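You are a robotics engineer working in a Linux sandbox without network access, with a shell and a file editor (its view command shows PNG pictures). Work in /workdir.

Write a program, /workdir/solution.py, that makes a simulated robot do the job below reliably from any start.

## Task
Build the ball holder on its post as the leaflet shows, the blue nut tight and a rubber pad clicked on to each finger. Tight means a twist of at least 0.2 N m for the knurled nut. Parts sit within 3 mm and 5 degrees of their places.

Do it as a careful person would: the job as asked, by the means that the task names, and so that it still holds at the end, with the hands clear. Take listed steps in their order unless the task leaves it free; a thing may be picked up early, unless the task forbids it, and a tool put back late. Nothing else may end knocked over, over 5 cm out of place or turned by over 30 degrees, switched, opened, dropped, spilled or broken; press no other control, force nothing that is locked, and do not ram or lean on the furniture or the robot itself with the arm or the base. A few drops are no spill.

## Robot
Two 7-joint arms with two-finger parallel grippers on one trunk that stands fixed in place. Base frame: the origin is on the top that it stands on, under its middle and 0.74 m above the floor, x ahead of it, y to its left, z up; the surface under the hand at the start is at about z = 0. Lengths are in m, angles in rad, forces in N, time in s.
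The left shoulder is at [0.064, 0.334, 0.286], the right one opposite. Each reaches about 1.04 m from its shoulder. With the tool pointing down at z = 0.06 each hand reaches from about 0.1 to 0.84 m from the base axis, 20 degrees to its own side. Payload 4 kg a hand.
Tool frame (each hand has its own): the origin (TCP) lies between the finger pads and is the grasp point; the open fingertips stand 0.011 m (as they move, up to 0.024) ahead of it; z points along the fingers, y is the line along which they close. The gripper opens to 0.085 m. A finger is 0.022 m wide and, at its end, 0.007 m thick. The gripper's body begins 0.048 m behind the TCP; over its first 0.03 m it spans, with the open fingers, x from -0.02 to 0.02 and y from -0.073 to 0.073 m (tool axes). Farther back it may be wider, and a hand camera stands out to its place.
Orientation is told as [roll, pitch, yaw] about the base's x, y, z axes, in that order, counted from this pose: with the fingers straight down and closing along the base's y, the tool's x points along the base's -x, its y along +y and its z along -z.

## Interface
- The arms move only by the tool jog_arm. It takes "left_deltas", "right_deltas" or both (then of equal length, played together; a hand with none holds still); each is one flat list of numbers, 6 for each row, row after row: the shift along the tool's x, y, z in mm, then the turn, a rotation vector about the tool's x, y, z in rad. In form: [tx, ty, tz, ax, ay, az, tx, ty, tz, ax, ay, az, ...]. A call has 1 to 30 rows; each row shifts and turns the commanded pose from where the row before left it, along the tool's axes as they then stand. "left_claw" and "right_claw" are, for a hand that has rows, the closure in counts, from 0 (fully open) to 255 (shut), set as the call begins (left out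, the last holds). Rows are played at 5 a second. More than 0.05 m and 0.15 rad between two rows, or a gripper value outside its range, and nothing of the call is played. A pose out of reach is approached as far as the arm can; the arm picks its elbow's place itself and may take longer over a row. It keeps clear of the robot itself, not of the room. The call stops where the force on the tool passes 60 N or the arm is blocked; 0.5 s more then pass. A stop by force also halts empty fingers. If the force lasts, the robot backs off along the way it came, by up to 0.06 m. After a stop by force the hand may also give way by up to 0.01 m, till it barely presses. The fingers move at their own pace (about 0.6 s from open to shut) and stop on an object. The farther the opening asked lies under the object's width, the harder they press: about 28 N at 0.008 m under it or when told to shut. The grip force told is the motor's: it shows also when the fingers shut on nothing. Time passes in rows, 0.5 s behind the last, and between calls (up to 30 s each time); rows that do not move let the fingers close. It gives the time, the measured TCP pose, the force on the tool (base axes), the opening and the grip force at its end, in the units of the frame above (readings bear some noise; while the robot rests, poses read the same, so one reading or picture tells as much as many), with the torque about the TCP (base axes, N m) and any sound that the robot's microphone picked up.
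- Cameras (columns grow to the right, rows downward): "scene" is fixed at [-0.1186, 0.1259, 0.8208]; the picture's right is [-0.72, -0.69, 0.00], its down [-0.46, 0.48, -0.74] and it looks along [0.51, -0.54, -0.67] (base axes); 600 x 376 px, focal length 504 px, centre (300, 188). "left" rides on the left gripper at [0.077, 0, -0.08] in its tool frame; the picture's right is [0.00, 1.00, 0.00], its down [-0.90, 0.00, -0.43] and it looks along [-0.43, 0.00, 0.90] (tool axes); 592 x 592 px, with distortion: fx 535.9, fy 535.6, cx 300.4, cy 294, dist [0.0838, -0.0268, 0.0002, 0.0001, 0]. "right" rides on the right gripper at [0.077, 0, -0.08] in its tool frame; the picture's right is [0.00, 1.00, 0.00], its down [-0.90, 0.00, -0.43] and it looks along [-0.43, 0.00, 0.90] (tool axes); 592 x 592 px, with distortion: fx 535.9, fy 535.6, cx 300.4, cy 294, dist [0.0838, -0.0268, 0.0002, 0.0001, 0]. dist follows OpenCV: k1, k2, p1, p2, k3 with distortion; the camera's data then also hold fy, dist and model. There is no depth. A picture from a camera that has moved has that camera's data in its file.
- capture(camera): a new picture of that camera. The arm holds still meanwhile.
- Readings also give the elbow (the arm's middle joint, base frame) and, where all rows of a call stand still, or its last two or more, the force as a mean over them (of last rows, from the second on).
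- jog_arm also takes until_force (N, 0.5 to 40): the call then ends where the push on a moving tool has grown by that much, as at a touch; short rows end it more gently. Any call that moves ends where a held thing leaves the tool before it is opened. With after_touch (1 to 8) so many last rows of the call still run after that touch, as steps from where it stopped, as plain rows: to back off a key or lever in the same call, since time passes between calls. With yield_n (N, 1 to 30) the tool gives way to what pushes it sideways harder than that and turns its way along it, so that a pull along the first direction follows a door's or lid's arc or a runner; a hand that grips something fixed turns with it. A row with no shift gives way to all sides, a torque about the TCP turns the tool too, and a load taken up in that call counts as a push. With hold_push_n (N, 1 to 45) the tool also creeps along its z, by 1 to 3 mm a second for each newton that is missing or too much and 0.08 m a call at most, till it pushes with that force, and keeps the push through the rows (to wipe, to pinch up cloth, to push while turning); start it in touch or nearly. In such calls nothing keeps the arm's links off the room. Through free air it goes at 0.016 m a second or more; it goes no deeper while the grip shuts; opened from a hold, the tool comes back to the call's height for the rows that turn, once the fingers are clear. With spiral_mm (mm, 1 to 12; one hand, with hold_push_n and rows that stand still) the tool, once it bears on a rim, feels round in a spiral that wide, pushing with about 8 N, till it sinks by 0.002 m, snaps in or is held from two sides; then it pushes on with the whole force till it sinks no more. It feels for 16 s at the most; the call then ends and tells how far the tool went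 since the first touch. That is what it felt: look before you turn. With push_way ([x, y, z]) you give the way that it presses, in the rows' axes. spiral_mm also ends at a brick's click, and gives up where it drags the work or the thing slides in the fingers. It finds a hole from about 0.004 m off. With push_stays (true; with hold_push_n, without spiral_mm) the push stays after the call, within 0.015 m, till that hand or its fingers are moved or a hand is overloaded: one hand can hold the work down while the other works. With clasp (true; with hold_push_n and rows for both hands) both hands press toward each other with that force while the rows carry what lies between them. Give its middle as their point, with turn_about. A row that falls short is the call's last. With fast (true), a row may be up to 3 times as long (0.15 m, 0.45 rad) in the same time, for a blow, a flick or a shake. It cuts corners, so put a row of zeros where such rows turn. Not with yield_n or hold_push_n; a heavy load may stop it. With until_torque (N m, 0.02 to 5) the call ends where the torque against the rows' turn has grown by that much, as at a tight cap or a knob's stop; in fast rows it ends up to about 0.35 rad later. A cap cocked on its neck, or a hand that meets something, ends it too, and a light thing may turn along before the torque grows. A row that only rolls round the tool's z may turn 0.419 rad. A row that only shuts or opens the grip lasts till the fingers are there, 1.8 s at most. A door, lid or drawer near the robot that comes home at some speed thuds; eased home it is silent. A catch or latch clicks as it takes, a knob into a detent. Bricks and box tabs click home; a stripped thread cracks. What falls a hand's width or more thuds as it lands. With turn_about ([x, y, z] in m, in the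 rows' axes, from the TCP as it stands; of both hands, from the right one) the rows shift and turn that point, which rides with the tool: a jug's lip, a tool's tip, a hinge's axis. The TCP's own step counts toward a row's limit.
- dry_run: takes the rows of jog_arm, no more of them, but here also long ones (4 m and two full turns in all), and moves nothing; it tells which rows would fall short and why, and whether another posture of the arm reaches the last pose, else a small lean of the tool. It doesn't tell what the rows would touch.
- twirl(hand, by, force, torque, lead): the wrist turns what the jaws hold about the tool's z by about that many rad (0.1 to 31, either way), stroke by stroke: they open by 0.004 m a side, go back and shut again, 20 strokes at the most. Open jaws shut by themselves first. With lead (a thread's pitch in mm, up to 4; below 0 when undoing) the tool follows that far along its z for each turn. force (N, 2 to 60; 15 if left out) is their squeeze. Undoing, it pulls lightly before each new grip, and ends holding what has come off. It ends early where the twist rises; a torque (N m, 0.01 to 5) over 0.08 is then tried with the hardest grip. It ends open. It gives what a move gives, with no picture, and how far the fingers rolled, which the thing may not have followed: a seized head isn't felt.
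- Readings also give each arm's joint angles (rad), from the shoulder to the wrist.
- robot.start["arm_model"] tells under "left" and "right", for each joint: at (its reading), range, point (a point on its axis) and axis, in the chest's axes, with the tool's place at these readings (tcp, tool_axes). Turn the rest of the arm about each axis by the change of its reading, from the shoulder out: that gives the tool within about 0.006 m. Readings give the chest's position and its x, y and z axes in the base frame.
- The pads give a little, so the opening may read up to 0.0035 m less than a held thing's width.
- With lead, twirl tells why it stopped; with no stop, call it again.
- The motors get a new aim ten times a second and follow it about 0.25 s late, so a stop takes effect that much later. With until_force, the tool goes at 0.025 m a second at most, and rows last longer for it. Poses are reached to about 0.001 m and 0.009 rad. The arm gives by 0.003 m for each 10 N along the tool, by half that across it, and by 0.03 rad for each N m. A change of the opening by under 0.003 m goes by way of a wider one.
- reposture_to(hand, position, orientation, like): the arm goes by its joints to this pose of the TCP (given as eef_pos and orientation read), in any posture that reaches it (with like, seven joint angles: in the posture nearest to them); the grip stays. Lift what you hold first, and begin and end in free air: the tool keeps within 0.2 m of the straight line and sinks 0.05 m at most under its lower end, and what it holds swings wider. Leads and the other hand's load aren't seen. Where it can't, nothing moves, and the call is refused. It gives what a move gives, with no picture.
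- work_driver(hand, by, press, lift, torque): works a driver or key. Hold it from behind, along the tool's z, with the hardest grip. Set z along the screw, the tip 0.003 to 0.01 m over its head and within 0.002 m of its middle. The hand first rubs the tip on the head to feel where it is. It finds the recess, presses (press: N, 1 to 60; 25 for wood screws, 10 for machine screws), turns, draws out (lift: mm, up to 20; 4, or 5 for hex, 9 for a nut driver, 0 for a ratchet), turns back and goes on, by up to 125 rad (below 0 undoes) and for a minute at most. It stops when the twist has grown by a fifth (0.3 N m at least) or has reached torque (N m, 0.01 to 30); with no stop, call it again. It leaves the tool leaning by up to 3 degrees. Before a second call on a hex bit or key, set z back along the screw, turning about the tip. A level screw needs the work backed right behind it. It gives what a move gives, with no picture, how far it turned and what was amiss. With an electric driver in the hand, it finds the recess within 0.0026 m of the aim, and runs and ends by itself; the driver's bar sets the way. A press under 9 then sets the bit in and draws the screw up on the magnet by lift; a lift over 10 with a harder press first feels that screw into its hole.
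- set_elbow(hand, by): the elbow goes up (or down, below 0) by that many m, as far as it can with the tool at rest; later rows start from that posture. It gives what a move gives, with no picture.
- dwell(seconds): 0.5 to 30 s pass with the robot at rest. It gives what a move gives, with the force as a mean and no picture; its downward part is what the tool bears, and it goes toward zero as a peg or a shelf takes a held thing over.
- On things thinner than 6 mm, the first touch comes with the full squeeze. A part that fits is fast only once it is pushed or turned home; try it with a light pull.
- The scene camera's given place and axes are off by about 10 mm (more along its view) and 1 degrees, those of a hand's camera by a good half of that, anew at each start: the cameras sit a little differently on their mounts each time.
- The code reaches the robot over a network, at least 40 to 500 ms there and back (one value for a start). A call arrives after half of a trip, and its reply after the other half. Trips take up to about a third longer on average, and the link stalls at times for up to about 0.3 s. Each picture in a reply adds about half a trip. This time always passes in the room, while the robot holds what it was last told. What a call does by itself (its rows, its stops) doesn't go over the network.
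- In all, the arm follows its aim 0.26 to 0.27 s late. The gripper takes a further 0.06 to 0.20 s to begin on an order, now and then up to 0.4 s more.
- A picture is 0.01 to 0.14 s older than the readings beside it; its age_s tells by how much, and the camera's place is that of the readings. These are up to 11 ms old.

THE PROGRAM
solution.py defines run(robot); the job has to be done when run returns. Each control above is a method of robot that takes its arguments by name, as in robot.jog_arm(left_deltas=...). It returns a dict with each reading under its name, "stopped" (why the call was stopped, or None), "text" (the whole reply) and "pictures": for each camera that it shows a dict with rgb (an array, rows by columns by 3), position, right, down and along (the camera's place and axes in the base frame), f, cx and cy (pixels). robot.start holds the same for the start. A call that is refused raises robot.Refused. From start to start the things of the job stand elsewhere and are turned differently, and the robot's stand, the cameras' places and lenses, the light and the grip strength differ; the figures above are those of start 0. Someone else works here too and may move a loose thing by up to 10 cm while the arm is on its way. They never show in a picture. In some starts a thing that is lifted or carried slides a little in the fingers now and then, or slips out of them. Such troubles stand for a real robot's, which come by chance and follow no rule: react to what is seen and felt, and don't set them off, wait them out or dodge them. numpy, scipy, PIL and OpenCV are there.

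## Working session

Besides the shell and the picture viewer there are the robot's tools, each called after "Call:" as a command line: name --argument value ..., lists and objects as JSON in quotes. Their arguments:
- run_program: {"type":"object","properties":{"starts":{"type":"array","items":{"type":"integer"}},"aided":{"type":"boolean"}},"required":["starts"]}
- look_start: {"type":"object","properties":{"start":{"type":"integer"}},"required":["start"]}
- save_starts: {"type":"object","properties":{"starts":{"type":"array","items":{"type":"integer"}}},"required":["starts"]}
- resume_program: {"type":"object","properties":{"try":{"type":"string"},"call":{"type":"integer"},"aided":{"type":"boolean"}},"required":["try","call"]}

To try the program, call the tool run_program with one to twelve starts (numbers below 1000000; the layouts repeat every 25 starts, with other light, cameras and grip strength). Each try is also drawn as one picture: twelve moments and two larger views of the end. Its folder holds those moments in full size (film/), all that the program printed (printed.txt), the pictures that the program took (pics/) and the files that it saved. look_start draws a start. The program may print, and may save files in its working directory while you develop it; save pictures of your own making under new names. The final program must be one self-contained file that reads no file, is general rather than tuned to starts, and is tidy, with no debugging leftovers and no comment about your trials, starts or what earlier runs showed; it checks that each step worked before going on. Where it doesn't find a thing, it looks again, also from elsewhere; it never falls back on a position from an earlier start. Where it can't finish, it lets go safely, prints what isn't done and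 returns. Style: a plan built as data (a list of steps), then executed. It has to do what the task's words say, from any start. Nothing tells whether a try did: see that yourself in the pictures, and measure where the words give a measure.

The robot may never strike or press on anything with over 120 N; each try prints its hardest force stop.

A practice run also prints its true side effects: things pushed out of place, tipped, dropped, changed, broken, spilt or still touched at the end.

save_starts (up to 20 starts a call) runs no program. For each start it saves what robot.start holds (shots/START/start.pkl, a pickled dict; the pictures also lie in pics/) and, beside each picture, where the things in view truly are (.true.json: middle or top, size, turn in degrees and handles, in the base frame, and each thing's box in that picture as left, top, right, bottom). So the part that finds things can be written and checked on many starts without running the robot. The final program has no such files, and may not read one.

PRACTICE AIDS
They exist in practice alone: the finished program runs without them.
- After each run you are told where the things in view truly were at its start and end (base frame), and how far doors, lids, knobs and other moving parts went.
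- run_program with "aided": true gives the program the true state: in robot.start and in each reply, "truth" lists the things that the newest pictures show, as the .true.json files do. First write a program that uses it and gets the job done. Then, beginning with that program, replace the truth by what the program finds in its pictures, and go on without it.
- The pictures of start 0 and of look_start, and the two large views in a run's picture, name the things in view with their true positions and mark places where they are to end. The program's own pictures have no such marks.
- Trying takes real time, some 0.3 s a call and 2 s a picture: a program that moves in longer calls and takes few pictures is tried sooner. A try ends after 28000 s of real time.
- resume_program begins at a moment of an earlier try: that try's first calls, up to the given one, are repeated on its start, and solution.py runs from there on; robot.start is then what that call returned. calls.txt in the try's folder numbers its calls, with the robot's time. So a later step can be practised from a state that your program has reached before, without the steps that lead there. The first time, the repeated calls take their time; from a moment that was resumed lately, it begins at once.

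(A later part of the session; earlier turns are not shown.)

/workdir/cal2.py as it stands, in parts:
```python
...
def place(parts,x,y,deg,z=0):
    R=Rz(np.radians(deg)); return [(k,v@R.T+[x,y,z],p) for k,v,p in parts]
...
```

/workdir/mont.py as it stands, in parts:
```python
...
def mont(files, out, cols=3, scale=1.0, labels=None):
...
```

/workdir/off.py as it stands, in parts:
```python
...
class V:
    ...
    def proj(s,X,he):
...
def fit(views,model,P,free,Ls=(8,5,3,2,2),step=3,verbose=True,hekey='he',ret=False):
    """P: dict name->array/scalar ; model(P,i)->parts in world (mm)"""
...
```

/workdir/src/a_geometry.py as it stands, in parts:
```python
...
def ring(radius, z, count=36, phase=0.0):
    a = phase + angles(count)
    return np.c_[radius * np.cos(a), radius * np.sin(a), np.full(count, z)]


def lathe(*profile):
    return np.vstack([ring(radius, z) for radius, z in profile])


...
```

```bash
cd /workdir && cat off.py && cat base0.py && cat cal4.py && cat col.py && cat mont.py && ls runs shots/0 shots/0/pics start0 start0/pics
```

```text
"""offline shape / calibration fitting"""
import numpy as np, cv2, pickle
from scipy.spatial.transform import Rotation as Rot
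from scipy.optimize import least_squares
from scipy.ndimage import map_coordinates, gaussian_filter1d
def rot(v): return Rot.from_rotvec(v).as_matrix()
def Rz(a): return rot([0,0,a])
class V:
    def __init__(s,pic):
        s.pic=pic; s.rgb=pic['rgb']; s.im=s.rgb.astype(np.float32)
        R=np.array([pic['right'],pic['down'],pic['along']]).T; u,_,vt=np.linalg.svd(R); s.R=u@vt; s.c=np.array(pic['position'])*1000
    def cam(s,he): return s.R@rot(he[3:6]/1000), s.c+s.R@he[:3]
    def proj(s,X,he):
        R,c=s.cam(he); q=(X-c)@R; x=q[:,0]/q[:,2]; y=q[:,1]/q[:,2]; k=np.array(s.pic['dist'],float); r2=x*x+y*y
        f=1; 
        if len(he)>6: f=1+he[6]/1000
        if len(he)>9: k[0]+=he[9]/1000
        g=1+k[0]*r2+k[1]*r2*r2
        u=np.c_[s.pic['f']*f*(x*g+2*k[2]*x*y+k[3]*(r2+2*x*x))+s.pic['cx'], s.pic['fy']*f*(y*g+k[2]*(r2+2*y*y)+2*k[3]*x*y)+s.pic['cy']]
        if len(he)>8: u=u+he[7:9]
        return u
    def onplane(s,uv,z,he):
        p=s.pic; K=np.array([[p['f'],0,p['cx']],[0,p['fy'],p['cy']],[0,0,1]])
        n=cv2.undistortPoints(np.array(uv,float).reshape(-1,1,2),K,np.array(p['dist'])).reshape(-1,2)
        R,c=s.cam(he); d=np.c_[n,np.ones(len(n))]@R.T
        return c+d*((z-c[2])/d[:,2])[:,None]
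def ring(r,z,n=48,c=(0,0),a0=0):
    a=a0+np.arange(n)*2*np.pi/n; return np.c_[c[0]+r*np.cos(a),c[1]+r*np.sin(a),np.full(n,z)]
def rect(x0,x1,y0,y1,z): return np.array([[x0,y0,z],[x1,y0,z],[x1,y1,z],[x0,y1,z]],float)
def box(x0,x1,y0,y1,z0,z1): return np.vstack([rect(x0,x1,y0,y1,z0),rect(x0,x1,y0,y1,z1)])
def lathe(prof,c=(0,0),n=48): return np.vstack([ring(r,z,n,c) for r,z in prof])
def samples(parts,uv,step=3):
    """parts: list of (kind,verts,pol); kind 'solid'(union silhouette) / 'loop' / 'hide' / 'hull'"""
    o=np.cumsum([0]+[len(p[1]) for p in parts]); hulls={}
    for k,p in enumerate(parts):
        u=uv[o[k]:o[k+1]].astype(np.float32)
        idx=np.arange(len(u)) if p[0]=='loop' else cv2.convexHull(u,returnPoints=False).ravel()
        w=u[idx]; A=np.sum(w[:,0]*np.roll(w[:,1],-1)-w[:,1]*np.roll(w[:,0],-1))
        hulls[k]=(idx if A>0 else idx[::-1])+o[k]
    out=[]
    for k,p in enumerate(parts):
        if p[0]=='hide': continue
        a=hulls[k]; b=np.roll(a,-1); d=uv[b]-uv[a]; L=np.linalg.norm(d,axis=1)+1e-9; cs=np.r_[0,np.cumsum(L)]
        for t in np.arange(step/2,cs[-1],step):
            j=np.searchsorted(cs,t)-1; w=(t-cs[j])/L[j]
            if L[j]>10 and min(w,1-w)*L[j]<2: continue
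            n=np.array([d[j,1],-d[j,0]])/L[j]; q=uv[a[j]]+w*d[j]
            ok=True
            for k2,p2 in enumerate(parts):
                if k2!=k and (p2[0]=='hide' or (p2[0]=='solid' and p[0]=='solid')):
                    if cv2.pointPolygonTest(uv[hulls[k2]].astype(np.float32),tuple(map(float,q+n*1.5)),False)>=0: ok=False;break
            if ok: out.append((a[j],b[j],w,n[0],n[1],p[2],k))
    return np.array(out).reshape(-1,7)
def edges(v,q,n,pol,L,mode=None):
    t=np.arange(-L-2,L+2.01,0.5); P=q[:,None]+t[None,:,None]*n[:,None]; tang=np.c_[-n[:,1],n[:,0]][:,None]
    pr=0
    for o in(-1,0,1):
        Q=(P+o*tang).astype(np.float32); pr=pr+cv2.remap(v.im,Q[...,0],Q[...,1],cv2.INTER_LINEAR,borderMode=cv2.BORDER_REPLICATE)/3
    g=gaussian_filter1d(pr,1.4,axis=1,order=1)*2
    lum=g.mean(2); gr=g[...,1]-(g[...,0]+g[...,2])/2
    lg=gaussian_filter1d(np.log(pr.mean(2)+8),1.4,axis=1,order=1)*80
    lum=np.where(pol[:,None]==1.02,lg,lum)
    s=np.where(pol[:,None]==0,np.linalg.norm(g,axis=2)/1.7,np.where(pol[:,None]==2,gr*3,lum*pol[:,None]))
    s2=s[:,4:-4]*np.exp(-0.5*(t[4:-4]/L)**2); j=s2.argmax(1)+4; i=np.arange(len(q))
    pk=(s[:,4:-4]>=s[:,3:-5])&(s[:,4:-4]>s[:,5:-3])&(s[:,4:-4]>0.35*s[:,4:-4].max(1,keepdims=True))
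    jo=pk.shape[1]-1-pk[:,::-1].argmax(1)+4
    j=np.where((pol==1.01)&pk.any(1),jo,j)
    for _ in range(2): j=np.clip(j+np.argmax(np.c_[s[i,j-1],s[i,j],s[i,j+1]],1)-1,2,len(t)-3)
    a,b,c=s[i,j-1],s[i,j],s[i,j+1]; dd=np.clip(0.5*(a-c)/np.minimum(a-2*b+c,-1e-6),-1,1)
    ok=(b>1.2)&(b>=a)&(b>=c)&(q.min(1)>5)&(q.max(1)<586)
    ok&=~((q[:,1]>355)&((q[:,0]<150)|(q[:,0]>512)))
    return t[j]+0.5*dd,ok,b
def fit(views,model,P,free,Ls=(8,5,3,2,2),step=3,verbose=True,hekey='he',ret=False):
    """P: dict name->array/scalar ; model(P,i)->parts in world (mm)"""
    def pack(P): return np.concatenate([np.atleast_1d(P[k]).astype(float) for k in free])
    def unpack(x):
        Q=dict(P); o=0
        for k in free:
            n=np.size(P[k]); Q[k]=x[o:o+n].copy() if np.ndim(P[k]) else float(x[o]); o+=n
        return Q
    x=pack(P)
    for L in Ls:
        Q=unpack(x); obs=[]
        for i,v in enumerate(views):
            parts=model(Q,i); X=np.vstack([p[1] for p in parts]); uv=v.proj(X,Q[hekey]); S=samples(parts,uv,step)
            a,b,w=S[:,0].astype(int),S[:,1].astype(int),S[:,2:3]; q=v.proj(X[a]*(1-w)+X[b]*w,Q[hekey]); n=S[:,3:5]
            d,ok,st=edges(v,q,n,S[:,5],L)
            obs.append((a[ok],b[ok],w[ok],n[ok],(q+n*d[:,None])[ok],S[ok,5],S[ok,6]))
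        def res(x):
            Q=unpack(x); r=[]
            for i,(v,(a,b,w,n,e,pol,_)) in enumerate(zip(views,obs)):
                X=np.vstack([p[1] for p in model(Q,i)])
                r.append(np.sum((v.proj(X[a]*(1-w)+X[b]*w,Q[hekey])-e)*n,1)+Q.get('bias',0)*np.where(pol==2,0,pol))
            return np.concatenate(r)
        for it in range(2):
            r=res(x); J=np.array([(res(x+np.eye(len(x))[k]*0.01)-r)/0.01 for k in range(len(x))]).T
            dx=np.zeros(len(x))
            for _ in range(8):
                e=r+J@dx; W=1/(1+(e/(0.2*L))**2); H=(J*W[:,None]).T@J+1e-3*np.eye(len(x)); dx=-np.linalg.solve(H,(J*W[:,None]).T@r)
            x=x+dx
    r=res(x); Q=unpack(x); sd=np.sqrt(np.diag(np.linalg.inv(H)))*0.3
    if verbose:
        o=np.cumsum([0]+[len(ob[0]) for ob in obs]); print('med res per view',[round(float(np.median(abs(r[o[i]:o[i+1]]))),2) if o[i+1]>o[i] else None for i in range(len(obs))])
        k0=0
        for k in free:
            n=np.size(P[k]); print(k,np.round(Q[k],2),'+-',np.round(sd[k0:k0+n].max(),2),end='; '); k0+=n
        print()
    return (Q,obs) if ret else Q
def draw(v,parts,he,s=3,pad=15,g=0.6):
    X=np.vstack([p[1] for p in parts]); uv=v.proj(X,he); S=samples(parts,uv,2)
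    q=uv[S[:,0].astype(int)]*(1-S[:,2:3])+uv[S[:,1].astype(int)]*S[:,2:3]
    x0,y0=np.clip(q.min(0)-pad,0,580).astype(int); x1,y1=np.clip(q.max(0)+pad,10,592).astype(int)
    im=cv2.resize((255*(v.rgb[y0:y1,x0:x1,::-1]/255.)**g).astype(np.uint8),None,fx=s,fy=s,interpolation=cv2.INTER_CUBIC)
    for p in q: cv2.circle(im,tuple(int(round(c)) for c in (p-[x0,y0]+0.5)*s-0.5),1,(0,0,255),-1)
    return im
import numpy as np, cv2, time, pickle, sys, os
from scipy.spatial.transform import Rotation as Rot
R0=np.diag([-1.,1,-1])
def rot(v): return Rot.from_rotvec(v).as_matrix()
def Rz(a): return rot([0,0,a])
def Ry(a): return rot([0,a,0])
def Rx(a): return rot([a,0,0])
class B:
    def __init__(s,robot):
        s.r=robot; s.last=robot.start; s.n=0
    def pose(s,h):
        return np.array(s.last[h+'_eef_pos']), Rot.from_euler('xyz',s.last[h+'_orientation']).as_matrix()@R0
    def rows(s,p,R,way,step=0.04,turn=0.12):
        out=[]
        for q,Q in way:
            q=np.array(q,float)
            w=Rot.from_matrix(R.T@Q).as_rotvec()
            n=max(1,int(np.ceil(max(np.linalg.norm(q-p)/step,np.linalg.norm(w)/turn))))
            d=(q-p)/n
            for i in range(n):
                out.append(list(R.T@d*1000)+list(w/n)); R=R@rot(w/n)
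            p=q
        return out
    def go(s,h,way,step=0.04,turn=0.12,claw=None,**kw):
        p,R=s.pose(h)
        rows=s.rows(p,R,way,step,turn)
        while rows:
            a={h+'_deltas':[float(x) for r in rows[:30] for x in r]}
            if claw is not None: a[h+'_claw']=claw
            s.last=s.r.jog_arm(**a,**kw); rows=rows[30:]
            if s.last['stopped']: print('STOP',s.last['stopped']); break
        p,R=s.pose(h)
        print(h,'t',s.last['clock'],'err',np.round((p-way[-1][0])*1000,1),np.round(Rot.from_matrix(R@way[-1][1].T).as_rotvec(),3),'q',s.last[h+'_joint angles'],'F',s.last[h+'_wrist_force'],list(s.last.get('pictures',{})))
        return s.last
    def snap(s,h,name=None):
        r=s.r.capture(camera=h)
        if s.n==0: print(r['text'], r.keys())
        s.n+=1
        return r
def campose(c,target,yaw):
    """tool pose that puts the camera at c looking at target; yaw = heading of picture's down"""
    c=np.array(c,float); a=np.array(target,float)-c; a/=np.linalg.norm(a)
    d=np.array([np.cos(yaw),np.sin(yaw),0.]); r=np.cross(d,a); r/=np.linalg.norm(r); d=np.cross(a,r)
    C=np.array([r,d,a]).T
    Ct=np.array([[0,1,0],[-0.9025,0,-0.4307],[-0.4307,0,0.9025]]).T
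    R=C@Ct.T
    u,_,vt=np.linalg.svd(R); R=u@vt
    return c-R@np.array([0.077,0,-0.08]),R
def orbit(t,dist,az,el):
    """camera at distance from target, standing at azimuth az (from the target), elevation el"""
    t=np.array(t,float); c=t+dist*np.array([np.cos(el)*np.cos(az),np.cos(el)*np.sin(az),np.sin(el)])
    return campose(c,t,az+np.pi)
LOG=[]
def snap(b,h,tag=''):
    r=b.r.capture(camera=h)
    LOG.append(dict(tag=tag,hand=h,pic=r['pictures'][h],read={k:v for k,v in b.last.items() if k not in('pictures','truth','text')},truth=r.get('truth')))
    pickle.dump(LOG,open('log.pkl','wb'))
    return r
from cal2 import *
P=pickle.load(open('P2.pkl','rb')); he=P['he']
S=np.array([0,6,12,18,24,30,36,42,48,54.])
def finger(P):
    c=P['tc']; a,b=P['ta']/2,P['tb']/2
    ten=np.vstack([rect(-a,a,-b,b,6),rect(-a,a,-b,b,-P['tl']+c),rect(-a+c,a-c,-b+c,b-c,-P['tl'])])
    parts=[('solid',ten,1.02),('solid',box(-a,P['hl'],-P['hw']/2,P['hw']/2,P['hz'],6),1.02)]
    k=P['kx']
    parts.append(('solid',lathe([(P['kr0'],P['kz0']),(P['kr'],P['kz1']),(P['kr'],P['kz2']-0.5),(P['kr']-0.5,P['kz2'])],(k,0),32),1.02))
    parts.append(('solid',lathe([(P['gr'],P['kz2']),(P['gr'],P['gz']-P['gc']),(P['gr']-P['gc'],P['gz'])],(k,0),24),1.02))
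    e=np.radians(P['se']); A=np.array([[np.sin(e),0,-np.cos(e)],[0,1,0],[np.cos(e),0,np.sin(e)]]); o=np.array([12.,0,P['so']])
    for i in range(len(S)-1):
        parts.append(('solid',lathe([(P['sr_'][i],S[i]),(P['sr_'][i+1],S[i+1])],n=32)*[1,P['sy'],1]@A+o,1.02))
    return parts
def posed(parts,x,R0):
    R=rot(x[3:]/100)@R0; return [(k,v@R.T+x[:3],p) for k,v,p in parts]
P.update(tc=0.7,ta=9.,tb=10.,tl=18.,hl=14.5,hw=10.,hz=0.,kx=59.5,kr0=4.,kz0=27.,kr=8.3,kz1=32.,kz2=45.,gr=3.5,gz=54.,gc=1.,se=38.,so=4.,sy=1.,sr_=np.array([3.3,4,5,6.2,8,9.3,9.8,9.3,8,6.5]))
Ra=Rz(np.radians(-147))@rot([np.pi/2,0,0]); Rb=Rz(np.radians(-85))@rot([np.pi/2,0,0])
P['fa']=np.r_[np.array([488,79,9])+Ra@[-31.5,0,-18],0,0,0]; P['fb']=np.r_[np.array([489,-198,9])+Rb@[-31.5,0,-18],0,0,0]
use=[(i,'fa',Ra) for i in (15,16,17,18,19,0,2)]+[(i,'fb',Rb) for i in (23,)]
vs=[VS[i] for i,_,_ in use]; model=lambda P,i: posed(finger(P),P[use[i][1]],use[i][2])
if __name__=='__main__':
    P=fit(vs,model,P,['fa','fb'],Ls=(6,4,3),step=4)
    P=fit(vs,model,P,['fa','fb','tc','ta','tb','tl','hl','hw','hz','kx','kr0','kz0','kr','kz1','kz2','gr','gz','gc','se','so','sr_','sy'],Ls=(4,3,2),step=2)
    pickle.dump(P,open('P3.pkl','wb'))
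    mont([draw(vs[i],model(P,i),P['he'],2.7) for i in (1,2,3,4)],'view/a.png',2)
import pickle,json,glob,numpy as np,cv2
from collections import defaultdict
D=defaultdict(list)
def tone(rgb):
    L=np.log(cv2.GaussianBlur(rgb.astype(np.float32),(0,0),0.8)+4)
    return np.dstack([L[...,1]-(L[...,0]+L[...,2])/2,L[...,2]-L[...,0],L.mean(2)])
for s in range(25):
    d=pickle.load(open(f'shots/{s}/start.pkl','rb'))
    for c,p in d['pictures'].items():
        t=tone(p['rgb']); g=t[...,0]; top=np.percentile(g[t[...,2]>3.7],90); m=(abs(g-top)<0.04)&(t[...,2]>3.7); mat=np.median(t[m],0)
        D[c=='scene','mat'].append(mat); D[c=='scene','matfrac'].append([m.mean()]*3)
        for th in json.load(open(f'shots/{s}/pics/000_{c}.true.json'))['things']:
            if 'box' not in th: continue
            x0,y0,x1,y1=th['box']; H,W=g.shape
            if x0<5 or y0<5 or x1>W-5 or y1>H-5 or (c!='scene' and y1>355): continue
            r=t[y0:y1,x0:x1].reshape(-1,3)-mat; big=t[max(0,y0-20):y1+20,max(0,x0-20):x1+20].reshape(-1,3)-mat
            loc=big[abs(big[:,0])<0.04]
            r=r[np.hypot(r[:,0],r[:,1]/2)>0.08]
            if len(r)>20 and len(loc)>20: D[c=='scene',th['name']].append(np.median(r,0)-[0,0,np.median(loc[:,2])])
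for k in sorted(D):
    a=np.array(D[k]); print(k,len(a),' | '.join(str(np.percentile(a[:,i],[0,10,50,90,100]).round(2)) for i in range(3)))
import sys, cv2, numpy as np
def mont(files, out, cols=3, scale=1.0, labels=None):
    ims=[cv2.imread(f) if isinstance(f,str) else f for f in files]
    ims=[cv2.resize(i,None,fx=scale,fy=scale,interpolation=cv2.INTER_AREA if scale<1 else cv2.INTER_CUBIC) for i in ims]
    h=max(i.shape[0] for i in ims); w=max(i.shape[1] for i in ims)
    rows=(len(ims)+cols-1)//cols
    M=np.zeros((rows*h,cols*w,3),np.uint8)
    for k,i in enumerate(ims):
        i=i.copy()
        lab=labels[k] if labels else (files[k].split('/')[-1] if isinstance(files[k],str) else str(k))
        cv2.putText(i,str(lab),(3,14),cv2.FONT_HERSHEY_SIMPLEX,0.5,(0,255,255),1)
        M[k//cols*h:k//cols*h+i.shape[0],k%cols*w:k%cols*w+i.shape[1]]=i
    cv2.imwrite(out,M)
if __name__=='__main__':
    mont(sys.argv[4:],sys.argv[1],int(sys.argv[2]),float(sys.argv[3]))
runs:
002_start1
004_start1
005_start1
006_start1
006_start15
006_start18
006_start2
006_start4
006_start5

shots/0:
pics
start.pkl

shots/0/pics:
000_left.json
000_left.png
000_left.true.json
000_right.json
000_right.png
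000_right.true.json
000_scene.json
000_scene.png
000_scene.true.json

start0:
pics

start0/pics:
000_left.json
000_left.png
000_right.json
000_right.png
000_scene.json
000_scene.png
```

View /workdir/start0/pics/000_scene.png

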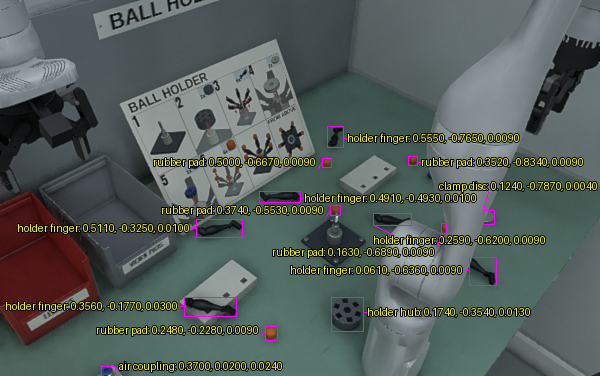

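```bash
cd /workdir && cat cal2.py && cat solution.py && cat shots/1/pics/000_scene.true.json | head -c 3000 && ls runs/005_start1 runs/005_start1/pics | head -80
```

```text
from off import *
from mont import mont
L=pickle.load(open('runs/005_start1/log.pkl','rb')); VS=[V(l['pic']) for l in L]
he=pickle.load(open('he0.pkl','rb'))
def place(parts,x,y,deg,z=0):
    R=Rz(np.radians(deg)); return [(k,v@R.T+[x,y,z],p) for k,v,p in parts]
def plate(P):
    a=P['pa']; s=P['ps']
    parts=[('hull',box(-a,a,-a,a,0,P['ph']),2)]
    for sx in(-1,1):
        for sy in(-1,1): parts.append(('hull',lathe([(P['sr'],P['ph']),(P['sr'],P['sh'])],(sx*s,sy*s),24),-1))
    parts.append(('hide',lathe([(16,8),(16,35),(6,100)]),0))
    return place(parts,*P['pp'])
def hub(P):
    parts=[('hull',lathe([(P['hr'],0),(P['hr'],P['hh']-1),(P['hr']-1,P['hh'])]),2),('loop',ring(P['hx']/np.sqrt(3),P['hh'],6,a0=np.pi/6),1)]
    for k in range(6): parts.append(('loop',rect(P['hc']-P['hs']/2,P['hc']+P['hs']/2,-P['hs']/2,P['hs']/2,P['hh'])@Rz(k*np.pi/3).T,1))
    return place(parts,*P['hp'])
def stand(P):
    a,b=P['sa'],P['sb']; h=P['ss']/2
    parts=[('hull',box(-a,a,-b,b,0,P['sz']),2)]
    for k in(-1,0,1): parts.append(('loop',rect(P['sc']-h,P['sc']+h,k*P['sp']-h,k*P['sp']+h,P['sz']),1))
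    return place(parts,*P['stp'])
P=dict(he=he,pa=49.,ps=42.5,ph=8.,sr=4.2,sh=9.,pp=np.array([315.,20,0]),hr=29.,hh=26.,hx=13.,hc=21.,hs=11.,hp=np.array([288.,136,-113]),
  sa=34.,sb=68.,ss=11.,sz=22.,sc=-20.,sp=45.,stp=np.array([390.,-195,0]),bias=0.)
use=[(i,plate) for i in range(12)]+[(i,hub) for i in (3,6,7,11,12,13,14)]+[(i,stand) for i in (11,22,23,24)]
if __name__=='__main__':
    vs=[VS[i] for i,_ in use]; model=lambda P,i: use[i][1](P)
    P=fit(vs,model,P,['he','pp','hp','stp'],Ls=(8,5,3),step=6,verbose=False)
    fr=['he','pp','hp','stp','pa','ps','ph','sr','sh','hr','hh','hx','hc','hs','sa','sb','ss','sz','sc','sp']
    P=fit(vs,model,P,fr,Ls=(4,3,2),step=4)
    pickle.dump(P,open('P1.pkl','wb'))
    mont([draw(vs[i],model(P,i),P['he'],2) for i in (0,6,9,17,20,21)],'view/a.png',3)
    P['he']=np.r_[P['he'],0,0,0,0]
    P=fit(vs,model,P,fr,Ls=(2,2),step=4)
import numpy as np, cv2, time, pickle, sys, os
from scipy.spatial.transform import Rotation as Rot
R0=np.diag([-1.,1,-1])
def rot(v): return Rot.from_rotvec(v).as_matrix()
def Rz(a): return rot([0,0,a])
def Ry(a): return rot([0,a,0])
def Rx(a): return rot([a,0,0])
class B:
    def __init__(s,robot):
        s.r=robot; s.last=robot.start; s.n=0
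    def pose(s,h):
        return np.array(s.last[h+'_eef_pos']), Rot.from_euler('xyz',s.last[h+'_orientation']).as_matrix()@R0
    def rows(s,p,R,way,step=0.04,turn=0.12):
        out=[]
        for q,Q in way:
            q=np.array(q,float)
            w=Rot.from_matrix(R.T@Q).as_rotvec()
            n=max(1,int(np.ceil(max(np.linalg.norm(q-p)/step,np.linalg.norm(w)/turn))))
            d=(q-p)/n
            for i in range(n):
                out.append(list(R.T@d*1000)+list(w/n)); R=R@rot(w/n)
            p=q
        return out
    def go(s,h,way,step=0.04,turn=0.12,claw=None,**kw):
        p,R=s.pose(h)
        rows=s.rows(p,R,way,step,turn)
        while rows:
            a={h+'_deltas':[float(x) for r in rows[:30] for x in r]}
            if claw is not None: a[h+'_claw']=claw
            s.last=s.r.jog_arm(**a,**kw); rows=rows[30:]
            if s.last['stopped']: print('STOP',s.last['stopped']); break
        p,R=s.pose(h)
        print(h,'t',s.last['clock'],'err',np.round((p-way[-1][0])*1000,1),np.round(Rot.from_matrix(R@way[-1][1].T).as_rotvec(),3),'q',s.last[h+'_joint angles'],'F',s.last[h+'_wrist_force'],list(s.last.get('pictures',{})))
        return s.last
    def snap(s,h,name=None):
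        r=s.r.capture(camera=h)
        if s.n==0: print(r['text'], r.keys())
        s.n+=1
        return r
def campose(c,target,yaw):
    """tool pose that puts the camera at c looking at target; yaw = heading of picture's down"""
    c=np.array(c,float); a=np.array(target,float)-c; a/=np.linalg.norm(a)
    d=np.array([np.cos(yaw),np.sin(yaw),0.]); r=np.cross(d,a); r/=np.linalg.norm(r); d=np.cross(a,r)
    C=np.array([r,d,a]).T
    Ct=np.array([[0,1,0],[-0.9025,0,-0.4307],[-0.4307,0,0.9025]]).T
    R=C@Ct.T
    u,_,vt=np.linalg.svd(R); R=u@vt
    return c-R@np.array([0.077,0,-0.08]),R
def orbit(t,dist,az,el):
    """camera at distance from target, standing at azimuth az (from the target), elevation el"""
    t=np.array(t,float); c=t+dist*np.array([np.cos(el)*np.cos(az),np.cos(el)*np.sin(az),np.sin(el)])
    return campose(c,t,az+np.pi)
LOG=[]
def snap(b,h,tag=''):
    r=b.r.capture(camera=h)
    LOG.append(dict(tag=tag,hand=h,pic=r['pictures'][h],read={k:v for k,v in b.last.items() if k not in('pictures','truth','text')},truth=r.get('truth')))
    pickle.dump(LOG,open('log.pkl','wb'))
    return r
def run(robot):
    b=B(robot); T0=time.time(); print('wall',T0)
    def show(tag): 
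        r=b.last; print(tag,'t',r['clock'],'wall %.1f'%(time.time()-T0),np.round(np.array(r['right_eef_pos'])*1000,1),r['right_orientation'],r['right_joint angles'],r['right_width'])
    b.go('left',[([0.35,0.45,0.37],R0)]); show('left')
    for pos,ori,like in [([0.35,-0.1,0.25],[0,0,0],None),([0.35,-0.1,0.25],[0,0,-2.5],[0.8,0.4,0,1.7,0,1,-0.3]),([0.35,-0.1,0.25],[0,0,2.0],[0.8,0.4,0,1.7,0,1,-2.0]),([0.35,-0.1,0.2],[0,0,-1.0],[0.0,0.6,-0.9,1.7,0.5,1,1.5])]:
        try:
            b.last=robot.reposture_to(hand='right',position=pos,orientation=ori,**({'like':like} if like else {})); show('repo')
            print([l for l in b.last['text'].split('\n') if not l.startswith(('left_','right_','chest','clock'))])
        except robot.Refused as e: print('refused',e)
    for c in (60,120,160,190,210,225,255,0):
        b.last=robot.jog_arm(right_deltas=[0]*6,right_claw=c); show('claw %d'%c)
    for d in [[1,0,0]]*4+[[-1,0,0]]*4+[[0,1,0]]*4+[[0,-1,0]]*4:
        b.last=robot.jog_arm(right_deltas=d+[0]*3); show(str(d))
    for k in range(3):
        b.last=robot.jog_arm(right_deltas=[0,0,10,0,0,0]); show('down')
    for k in range(3):
        b.last=robot.jog_arm(right_deltas=[0,0,-20,0,0,0,0,0,10,0,0,0,0,0,5,0,0,0,0,0,3,0,0,0,0,0,2,0,0,0]); show('updown')
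    for k in range(3):
        b.last=robot.jog_arm(right_deltas=[3,3,0,0,0,0,-5,-5,0,0,0,0,3,3,0,0,0,0,-1,-1,0,0,0,0]); show('dither')
    b.last=robot.jog_arm(right_deltas=[0]*180); show('30 still')
    b.last=robot.dwell(seconds=10); show('dwell')
    robot.capture(camera='right'); show('cap')
    robot.capture(camera='scene'); show('cap')
{"time_s": 0.0, "things": [{"name": "holder hub", "centre": [0.288, 0.136, 0.013], "size": [0.058, 0.058, 0.026], "yaw": -113.0, "tilt": 0, "foot_top_z": [0.0, 0.026], "box": [294, 152, 315, 174]}, {"name": "holder finger", "centre": [0.106, 0.115, 0.009], "size": [0.073, 0.021, 0.073], "yaw": 87.0, "tilt": 90, "foot_top_z": [-0.005, 0.024], "box": [259, 199, 272, 235]}, {"name": "holder finger", "centre": [0.349, 0.38, 0.01], "size": [0.073, 0.021, 0.073], "yaw": 129.0, "tilt": 101, "foot_top_z": [-0.014, 0.033], "box": [243, 82, 268, 107]}, {"name": "holder finger", "centre": [0.131, -0.011, 0.01], "size": [0.073, 0.021, 0.073], "yaw": -128.0, "tilt": 101, "foot_top_z": [-0.014, 0.033], "box": [294, 224, 317, 255]}, {"name": "holder finger", "centre": [0.488, 0.079, 0.009], "size": [0.073, 0.021, 0.073], "yaw": -147.0, "tilt": 90, "foot_top_z": [-0.005, 0.024], "box": [352, 115, 380, 137]}, {"name": "holder finger", "centre": [0.236, 0.026, 0.011], "size": [0.073, 0.021, 0.073], "yaw": 171.0, "tilt": 84, "foot_top_z": [-0.009, 0.031], "box": [304, 197, 340, 207]}, {"name": "holder finger", "centre": [0.489, -0.198, 0.009], "size": [0.073, 0.021, 0.073], "yaw": -85.0, "tilt": 90, "foot_top_z": [-0.005, 0.024], "box": [434, 172, 451, 206]}, {"name": "clamp disc", "centre": [0.164, -0.194, 0.004], "size": [0.044, 0.044, 0.008], "yaw": -160.0, "tilt": 0, "foot_top_z": [0.0, 0.008], "box": [357, 268, 374, 286]}, {"name": "knurled nut",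 "centre": [0.254, -0.117, 0.008], "size": [0.027, 0.027, 0.015], "yaw": -87.0, "tilt": 0, "foot_top_z": [0.0, 0.015], "box": [360, 227, 371, 238]}, {"name": "rubber pad", "centre": [0.113, 0.268, 0.009], "size": [0.021, 0.021, 0.017], "yaw": -131.0, "tilt": 0, "foot_top_z": [0.0, 0.017], "box": [223, 174, 231, 182]}, {"name": "rubber pad", "centre": [0.218, 0.198, 0.009], "size": [0.021, 0.021, 0.017], "yaw": 87.0, "tilt": 0, "foot_top_z": [0.0, 0.017], "box": [267, 164, 275, 172]}, {"name": "rubber pad", "centre": [0.261, 0.22, 0.009], "size": [0.021, 0.021, 0.017], "yaw": 64.0, "tilt": 0, "foot_top_z": [0.0, 0.017], "box": [272, 148, 279, 156]}, {"name": "rubber pad", "centre": [0.31, -0.284, 0.009], "size": [0.021, 0.021, 0.017], "yaw": -10.0, "tilt": 0, "foot_top_z": [0.0, 0.017], "box": [422, 255, 431, 263]}, {"name": "rubber pad", "centre": [0.364, -0.314, 0.009], "size": [0.021, 0.021, 0.017], "yaw": -170.0, "tilt": 0, "foot_top_z": [0.0, 0.017], "box": [443, 247, 452, 256]}, {"name": "rubber pad", "centre": [0.444, -0.03, 0.009], "size": [0.021, 0.021, 0.017], "yaw": 128.0, "tilt": 0, "foot_top_z": [0.0, 0.017], "box": [382, 158, 390, 166]}, {"name": "finger stand", "centre": [0.39, -0.195, 0.011], "size": [0.136, 0.07, 0.022], "yaw": -90.0, "tilt": 0, "foot_top_z": [0.0, 0.022], "box": [392, 189, 448, 241]}]}runs/005_start1:
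calls.txt
film
film.png
log.pkl
pics
printed.txt
solution.py

runs/005_start1/pics:
000_left.json
000_left.png
000_right.json
000_right.png
000_scene.json
000_scene.png
007_right.json
007_right.png
010_right.json
010_right.png
014_right.json
014_right.png
017_right.json
017_right.png
021_right.json
021_right.png
024_right.json
024_right.png
028_right.json
028_right.png
031_right.json
031_right.png
035_right.json
035_right.png
038_right.json
038_right.png
042_right.json
042_right.png
046_right.json
046_right.png
049_right.json
049_right.png
053_right.json
053_right.png
056_right.json
056_right.png
061_right.json
061_right.png
065_right.json
065_right.png
068_right.json
068_right.png
072_right.json
072_right.png
076_right.json
076_right.png
081_right.json
081_right.png
085_right.json
085_right.png
088_right.json
088_right.png
092_right.json
092_right.png
096_right.json
096_right.png
099_right.json
099_right.png
103_right.json
103_right.png
106_right.json
106_right.png
110_right.json
110_right.png
```

```bash
cd /workdir && cat > t2.py <<'E'
from cal2 import *
ims=[cv2.cvtColor((255*(l['pic']['rgb']/255.)**0.7).astype(np.uint8),cv2.COLOR_RGB2BGR) for l in L]
print(len(ims),[l['tag'] for l in L])
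mont(ims,'view/a.png',6,0.42)
E
python t2.py
```

```text
29 ['post', 'post', 'post', 'post', 'post', 'post', 'post', 'post', 'post', 'post', 'post', 'post', 'hub', 'hub', 'hub', 'finger', 'finger', 'finger', 'finger', 'finger', 'pad', 'pad', 'stand', 'stand', 'stand', 'nut', 'nut', 'disc', 'disc']
```

View /workdir/view/a.png

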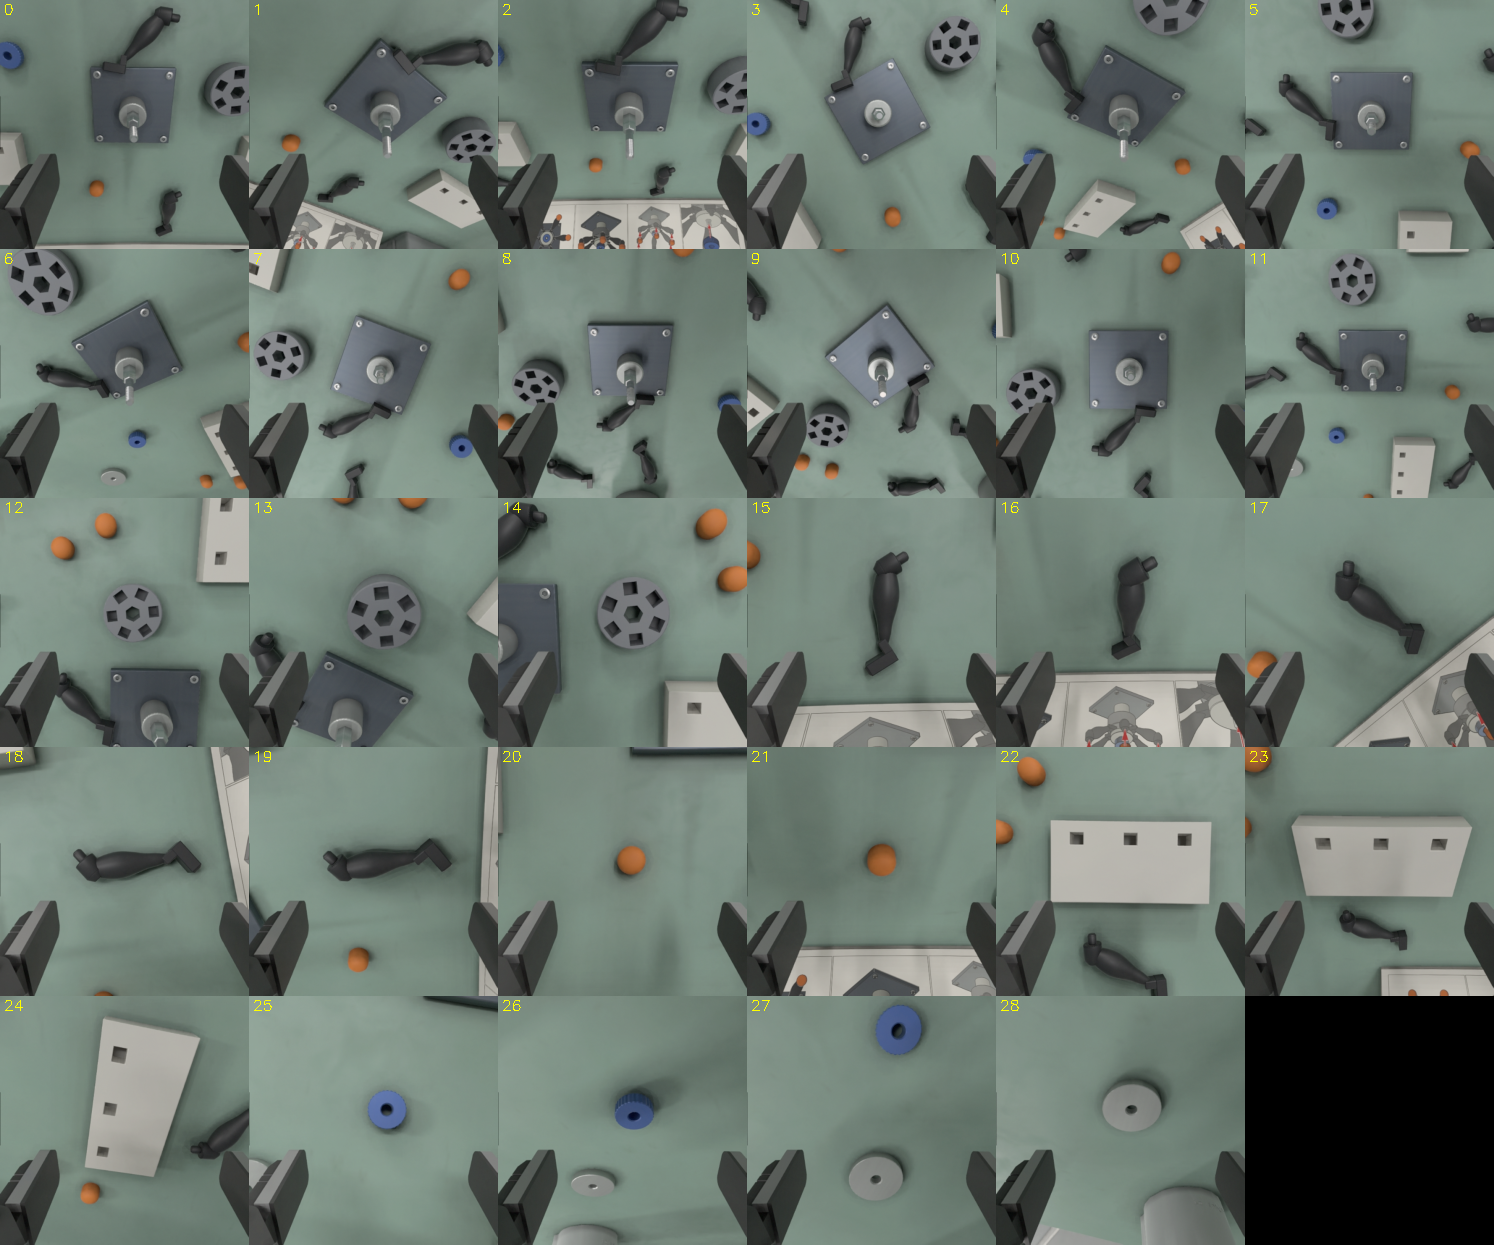

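```bash
cd /workdir && cat > t2.py <<'E'
from cal2 import *
ims=[cv2.cvtColor((255*(l['pic']['rgb']/255.)**0.7).astype(np.uint8),cv2.COLOR_RGB2BGR) for l in L]
def z(i,x,y,r): return cv2.resize(ims[i][y-r:y+r,x-r:x+r],(480,480),interpolation=cv2.INTER_CUBIC)
mont([z(1,325,305,90),z(2,310,300,90),z(4,300,300,90),z(20,320,270,60),z(21,320,270,60),z(26,322,270,70),z(25,328,270,70),z(28,320,265,90),z(26,225,445,70)],'view/a.png',3)
E
python t2.py
```

```text
(no output)
```

View /workdir/view/a.png

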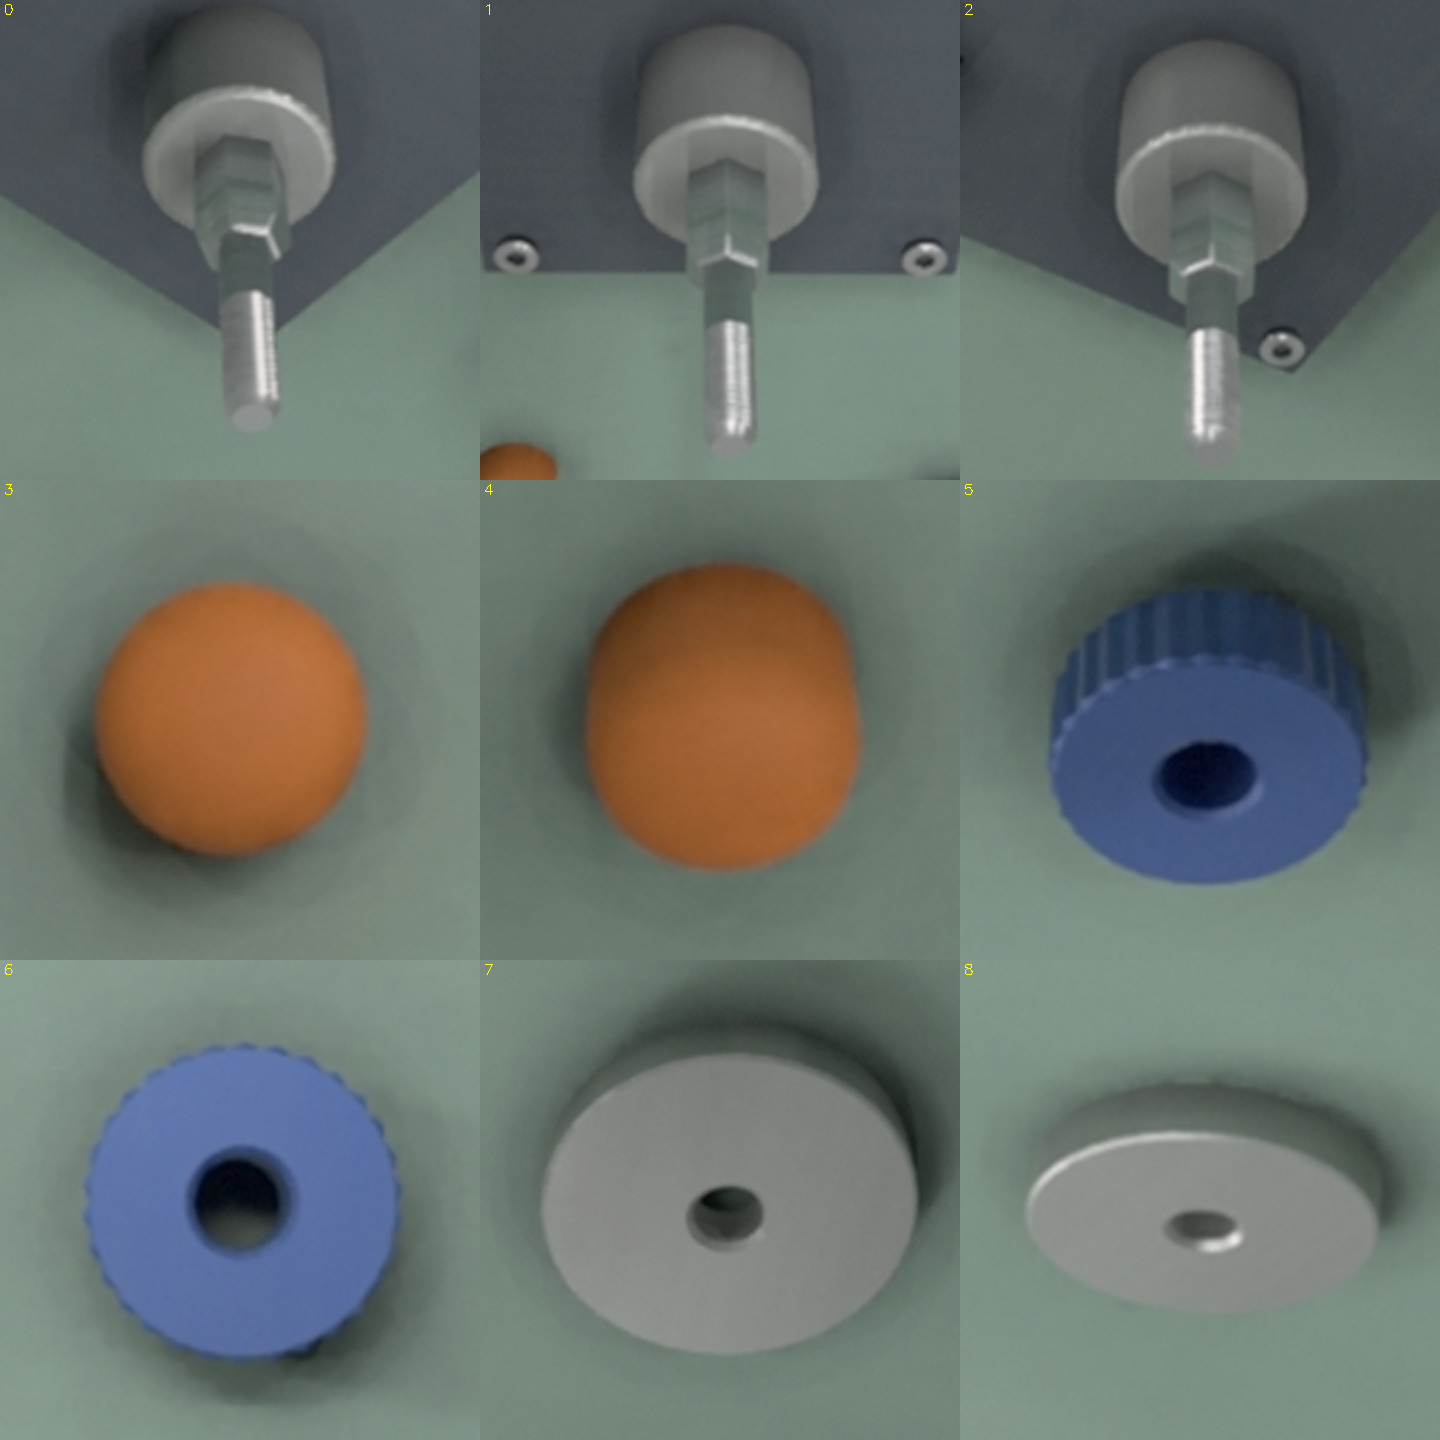

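```bash
cd /workdir && cat > t2.py <<'E'
from cal2 import *
P=pickle.load(open('P2.pkl','rb')); he=P['he']; print(P)
ims=[cv2.cvtColor((255*(l['pic']['rgb']/255.)**0.7).astype(np.uint8),cv2.COLOR_RGB2BGR) for l in L]
def z(i,x,y,r,pts):
    s=640/(2*r); im=cv2.resize(ims[i][y-r:y+r,x-r:x+r],(640,640),interpolation=cv2.INTER_CUBIC)
    for p in VS[i].proj(pts,he): cv2.circle(im,tuple(int(round(c)) for c in (p-[x-r,y-r]+0.5)*s-0.5),1,(0,0,255),-1)
    return im
px,py=P['pp'][:2]
pts=np.vstack([ring(15,8,c=(px,py)),ring(15,33,c=(px,py)),ring(7.5,34,6,c=(px,py)),ring(7.5,59,6,c=(px,py)),ring(4,74,24,c=(px,py)),ring(4,94,24,c=(px,py))])
mont([z(1,325,305,90,pts),z(2,310,300,90,pts)],'view/a.png',2)
def pad(P): return place([('hull',lathe([(P['r0'],0),(P['r1'],P['z1'])]+[(P['r1']*np.cos(a),P['z1']+P['z2']*np.sin(a)) for a in np.linspace(0.2,1.5,8)]),2)],*P['pd'],0)
P.update(r0=9.5,r1=10.5,z1=10.,z2=7.,pd=np.array([444.,-30]))
vs=[VS[i] for i in (20,21,1,2,4,0)]
P=fit(vs,lambda P,i:pad(P),P,['pd','r0','r1','z1','z2'],Ls=(6,4,3,2),step=2)
def nut(P): return place([('hull',lathe([(P['nr'],P['nz0']),(P['nr'],P['nz1'])]),2),('loop',ring(P['nh'],P['nz1']),1.01)],*P['np'],0)
P.update(nr=13.3,nz0=4.,nz1=15.,nh=4.,np=np.array([254.,-117]))
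vs=[VS[i] for i in (25,26,27,5,6,7)]
P=fit(vs,lambda P,i:nut(P),P,['np','nr','nz0','nz1','nh'],Ls=(6,4,3,2),step=2)
def disc(P): return place([('hull',lathe([(P['dr'],0),(P['dr'],P['dz']-1),(P['dr']-1,P['dz'])]),2),('loop',ring(P['dh'],P['dz']),1.01)],*P['dp'],0)
P.update(dr=22.,dz=8.,dh=4.5,dp=np.array([164.,-194]))
vs=[VS[i] for i in (26,27,28,6)]
P=fit(vs,lambda P,i:disc(P),P,['dp','dr','dz','dh'],Ls=(6,4,3,2),step=2)
E
python t2.py
```

```text
{'he': array([-6.77598837,  9.20547068, -4.19899177,  1.03233389,  0.37626439,
       -8.05536728]), 'pa': 49.73740640958264, 'ps': 42.10538486031658, 'ph': 8.35989013546153, 'sr': 4.147721903339822, 'sh': 11.973288562176158, 'pp': array([ 3.15132340e+02,  1.93587975e+01, -3.44890127e-02]), 'hr': 28.995722150684728, 'hh': 27.00112715641157, 'hx': 13.430489237950917, 'hc': 20.513765655400245, 'hs': 9.755037538420003, 'hp': array([ 288.30128983,  135.44096824, -112.99958059]), 'sa': 35.06254789896369, 'sb': 68.04314579554607, 'ss': 10.417523265035596, 'sz': 22.633005014556154, 'sc': -20.107436940140882, 'sp': 46.03230589128281, 'stp': array([ 3.89932572e+02, -1.95404073e+02, -8.75170607e-02]), 'bias': 0.0, 'ht': 10.748071988691333, 'st': 11.574715011525186}
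med res per view [0.26, 0.2, 0.88, 0.45, 0.44, 0.55]
pd [444.38 -30.45] +- 0.01; r0 9.83 +- 0.02; r1 10.55 +- 0.01; z1 11.24 +- 0.12; z2 7.23 +- 0.21; 
med res per view [0.34, 0.43, 0.8, 0.41, 0.67, 0.16]
np [ 254.07 -117.74] +- 0.01; nr 13.64 +- 0.01; nz0 6.47 +- 0.03; nz1 15.63 +- 0.02; nh 4.51 +- 0.01; 
med res per view [0.48, 0.47, 0.47, 0.67]
dp [ 163.52 -195.05] +- 0.02; dr 23.15 +- 0.01; dz 8.82 +- 0.03; dh 5.14 +- 0.02; 
```

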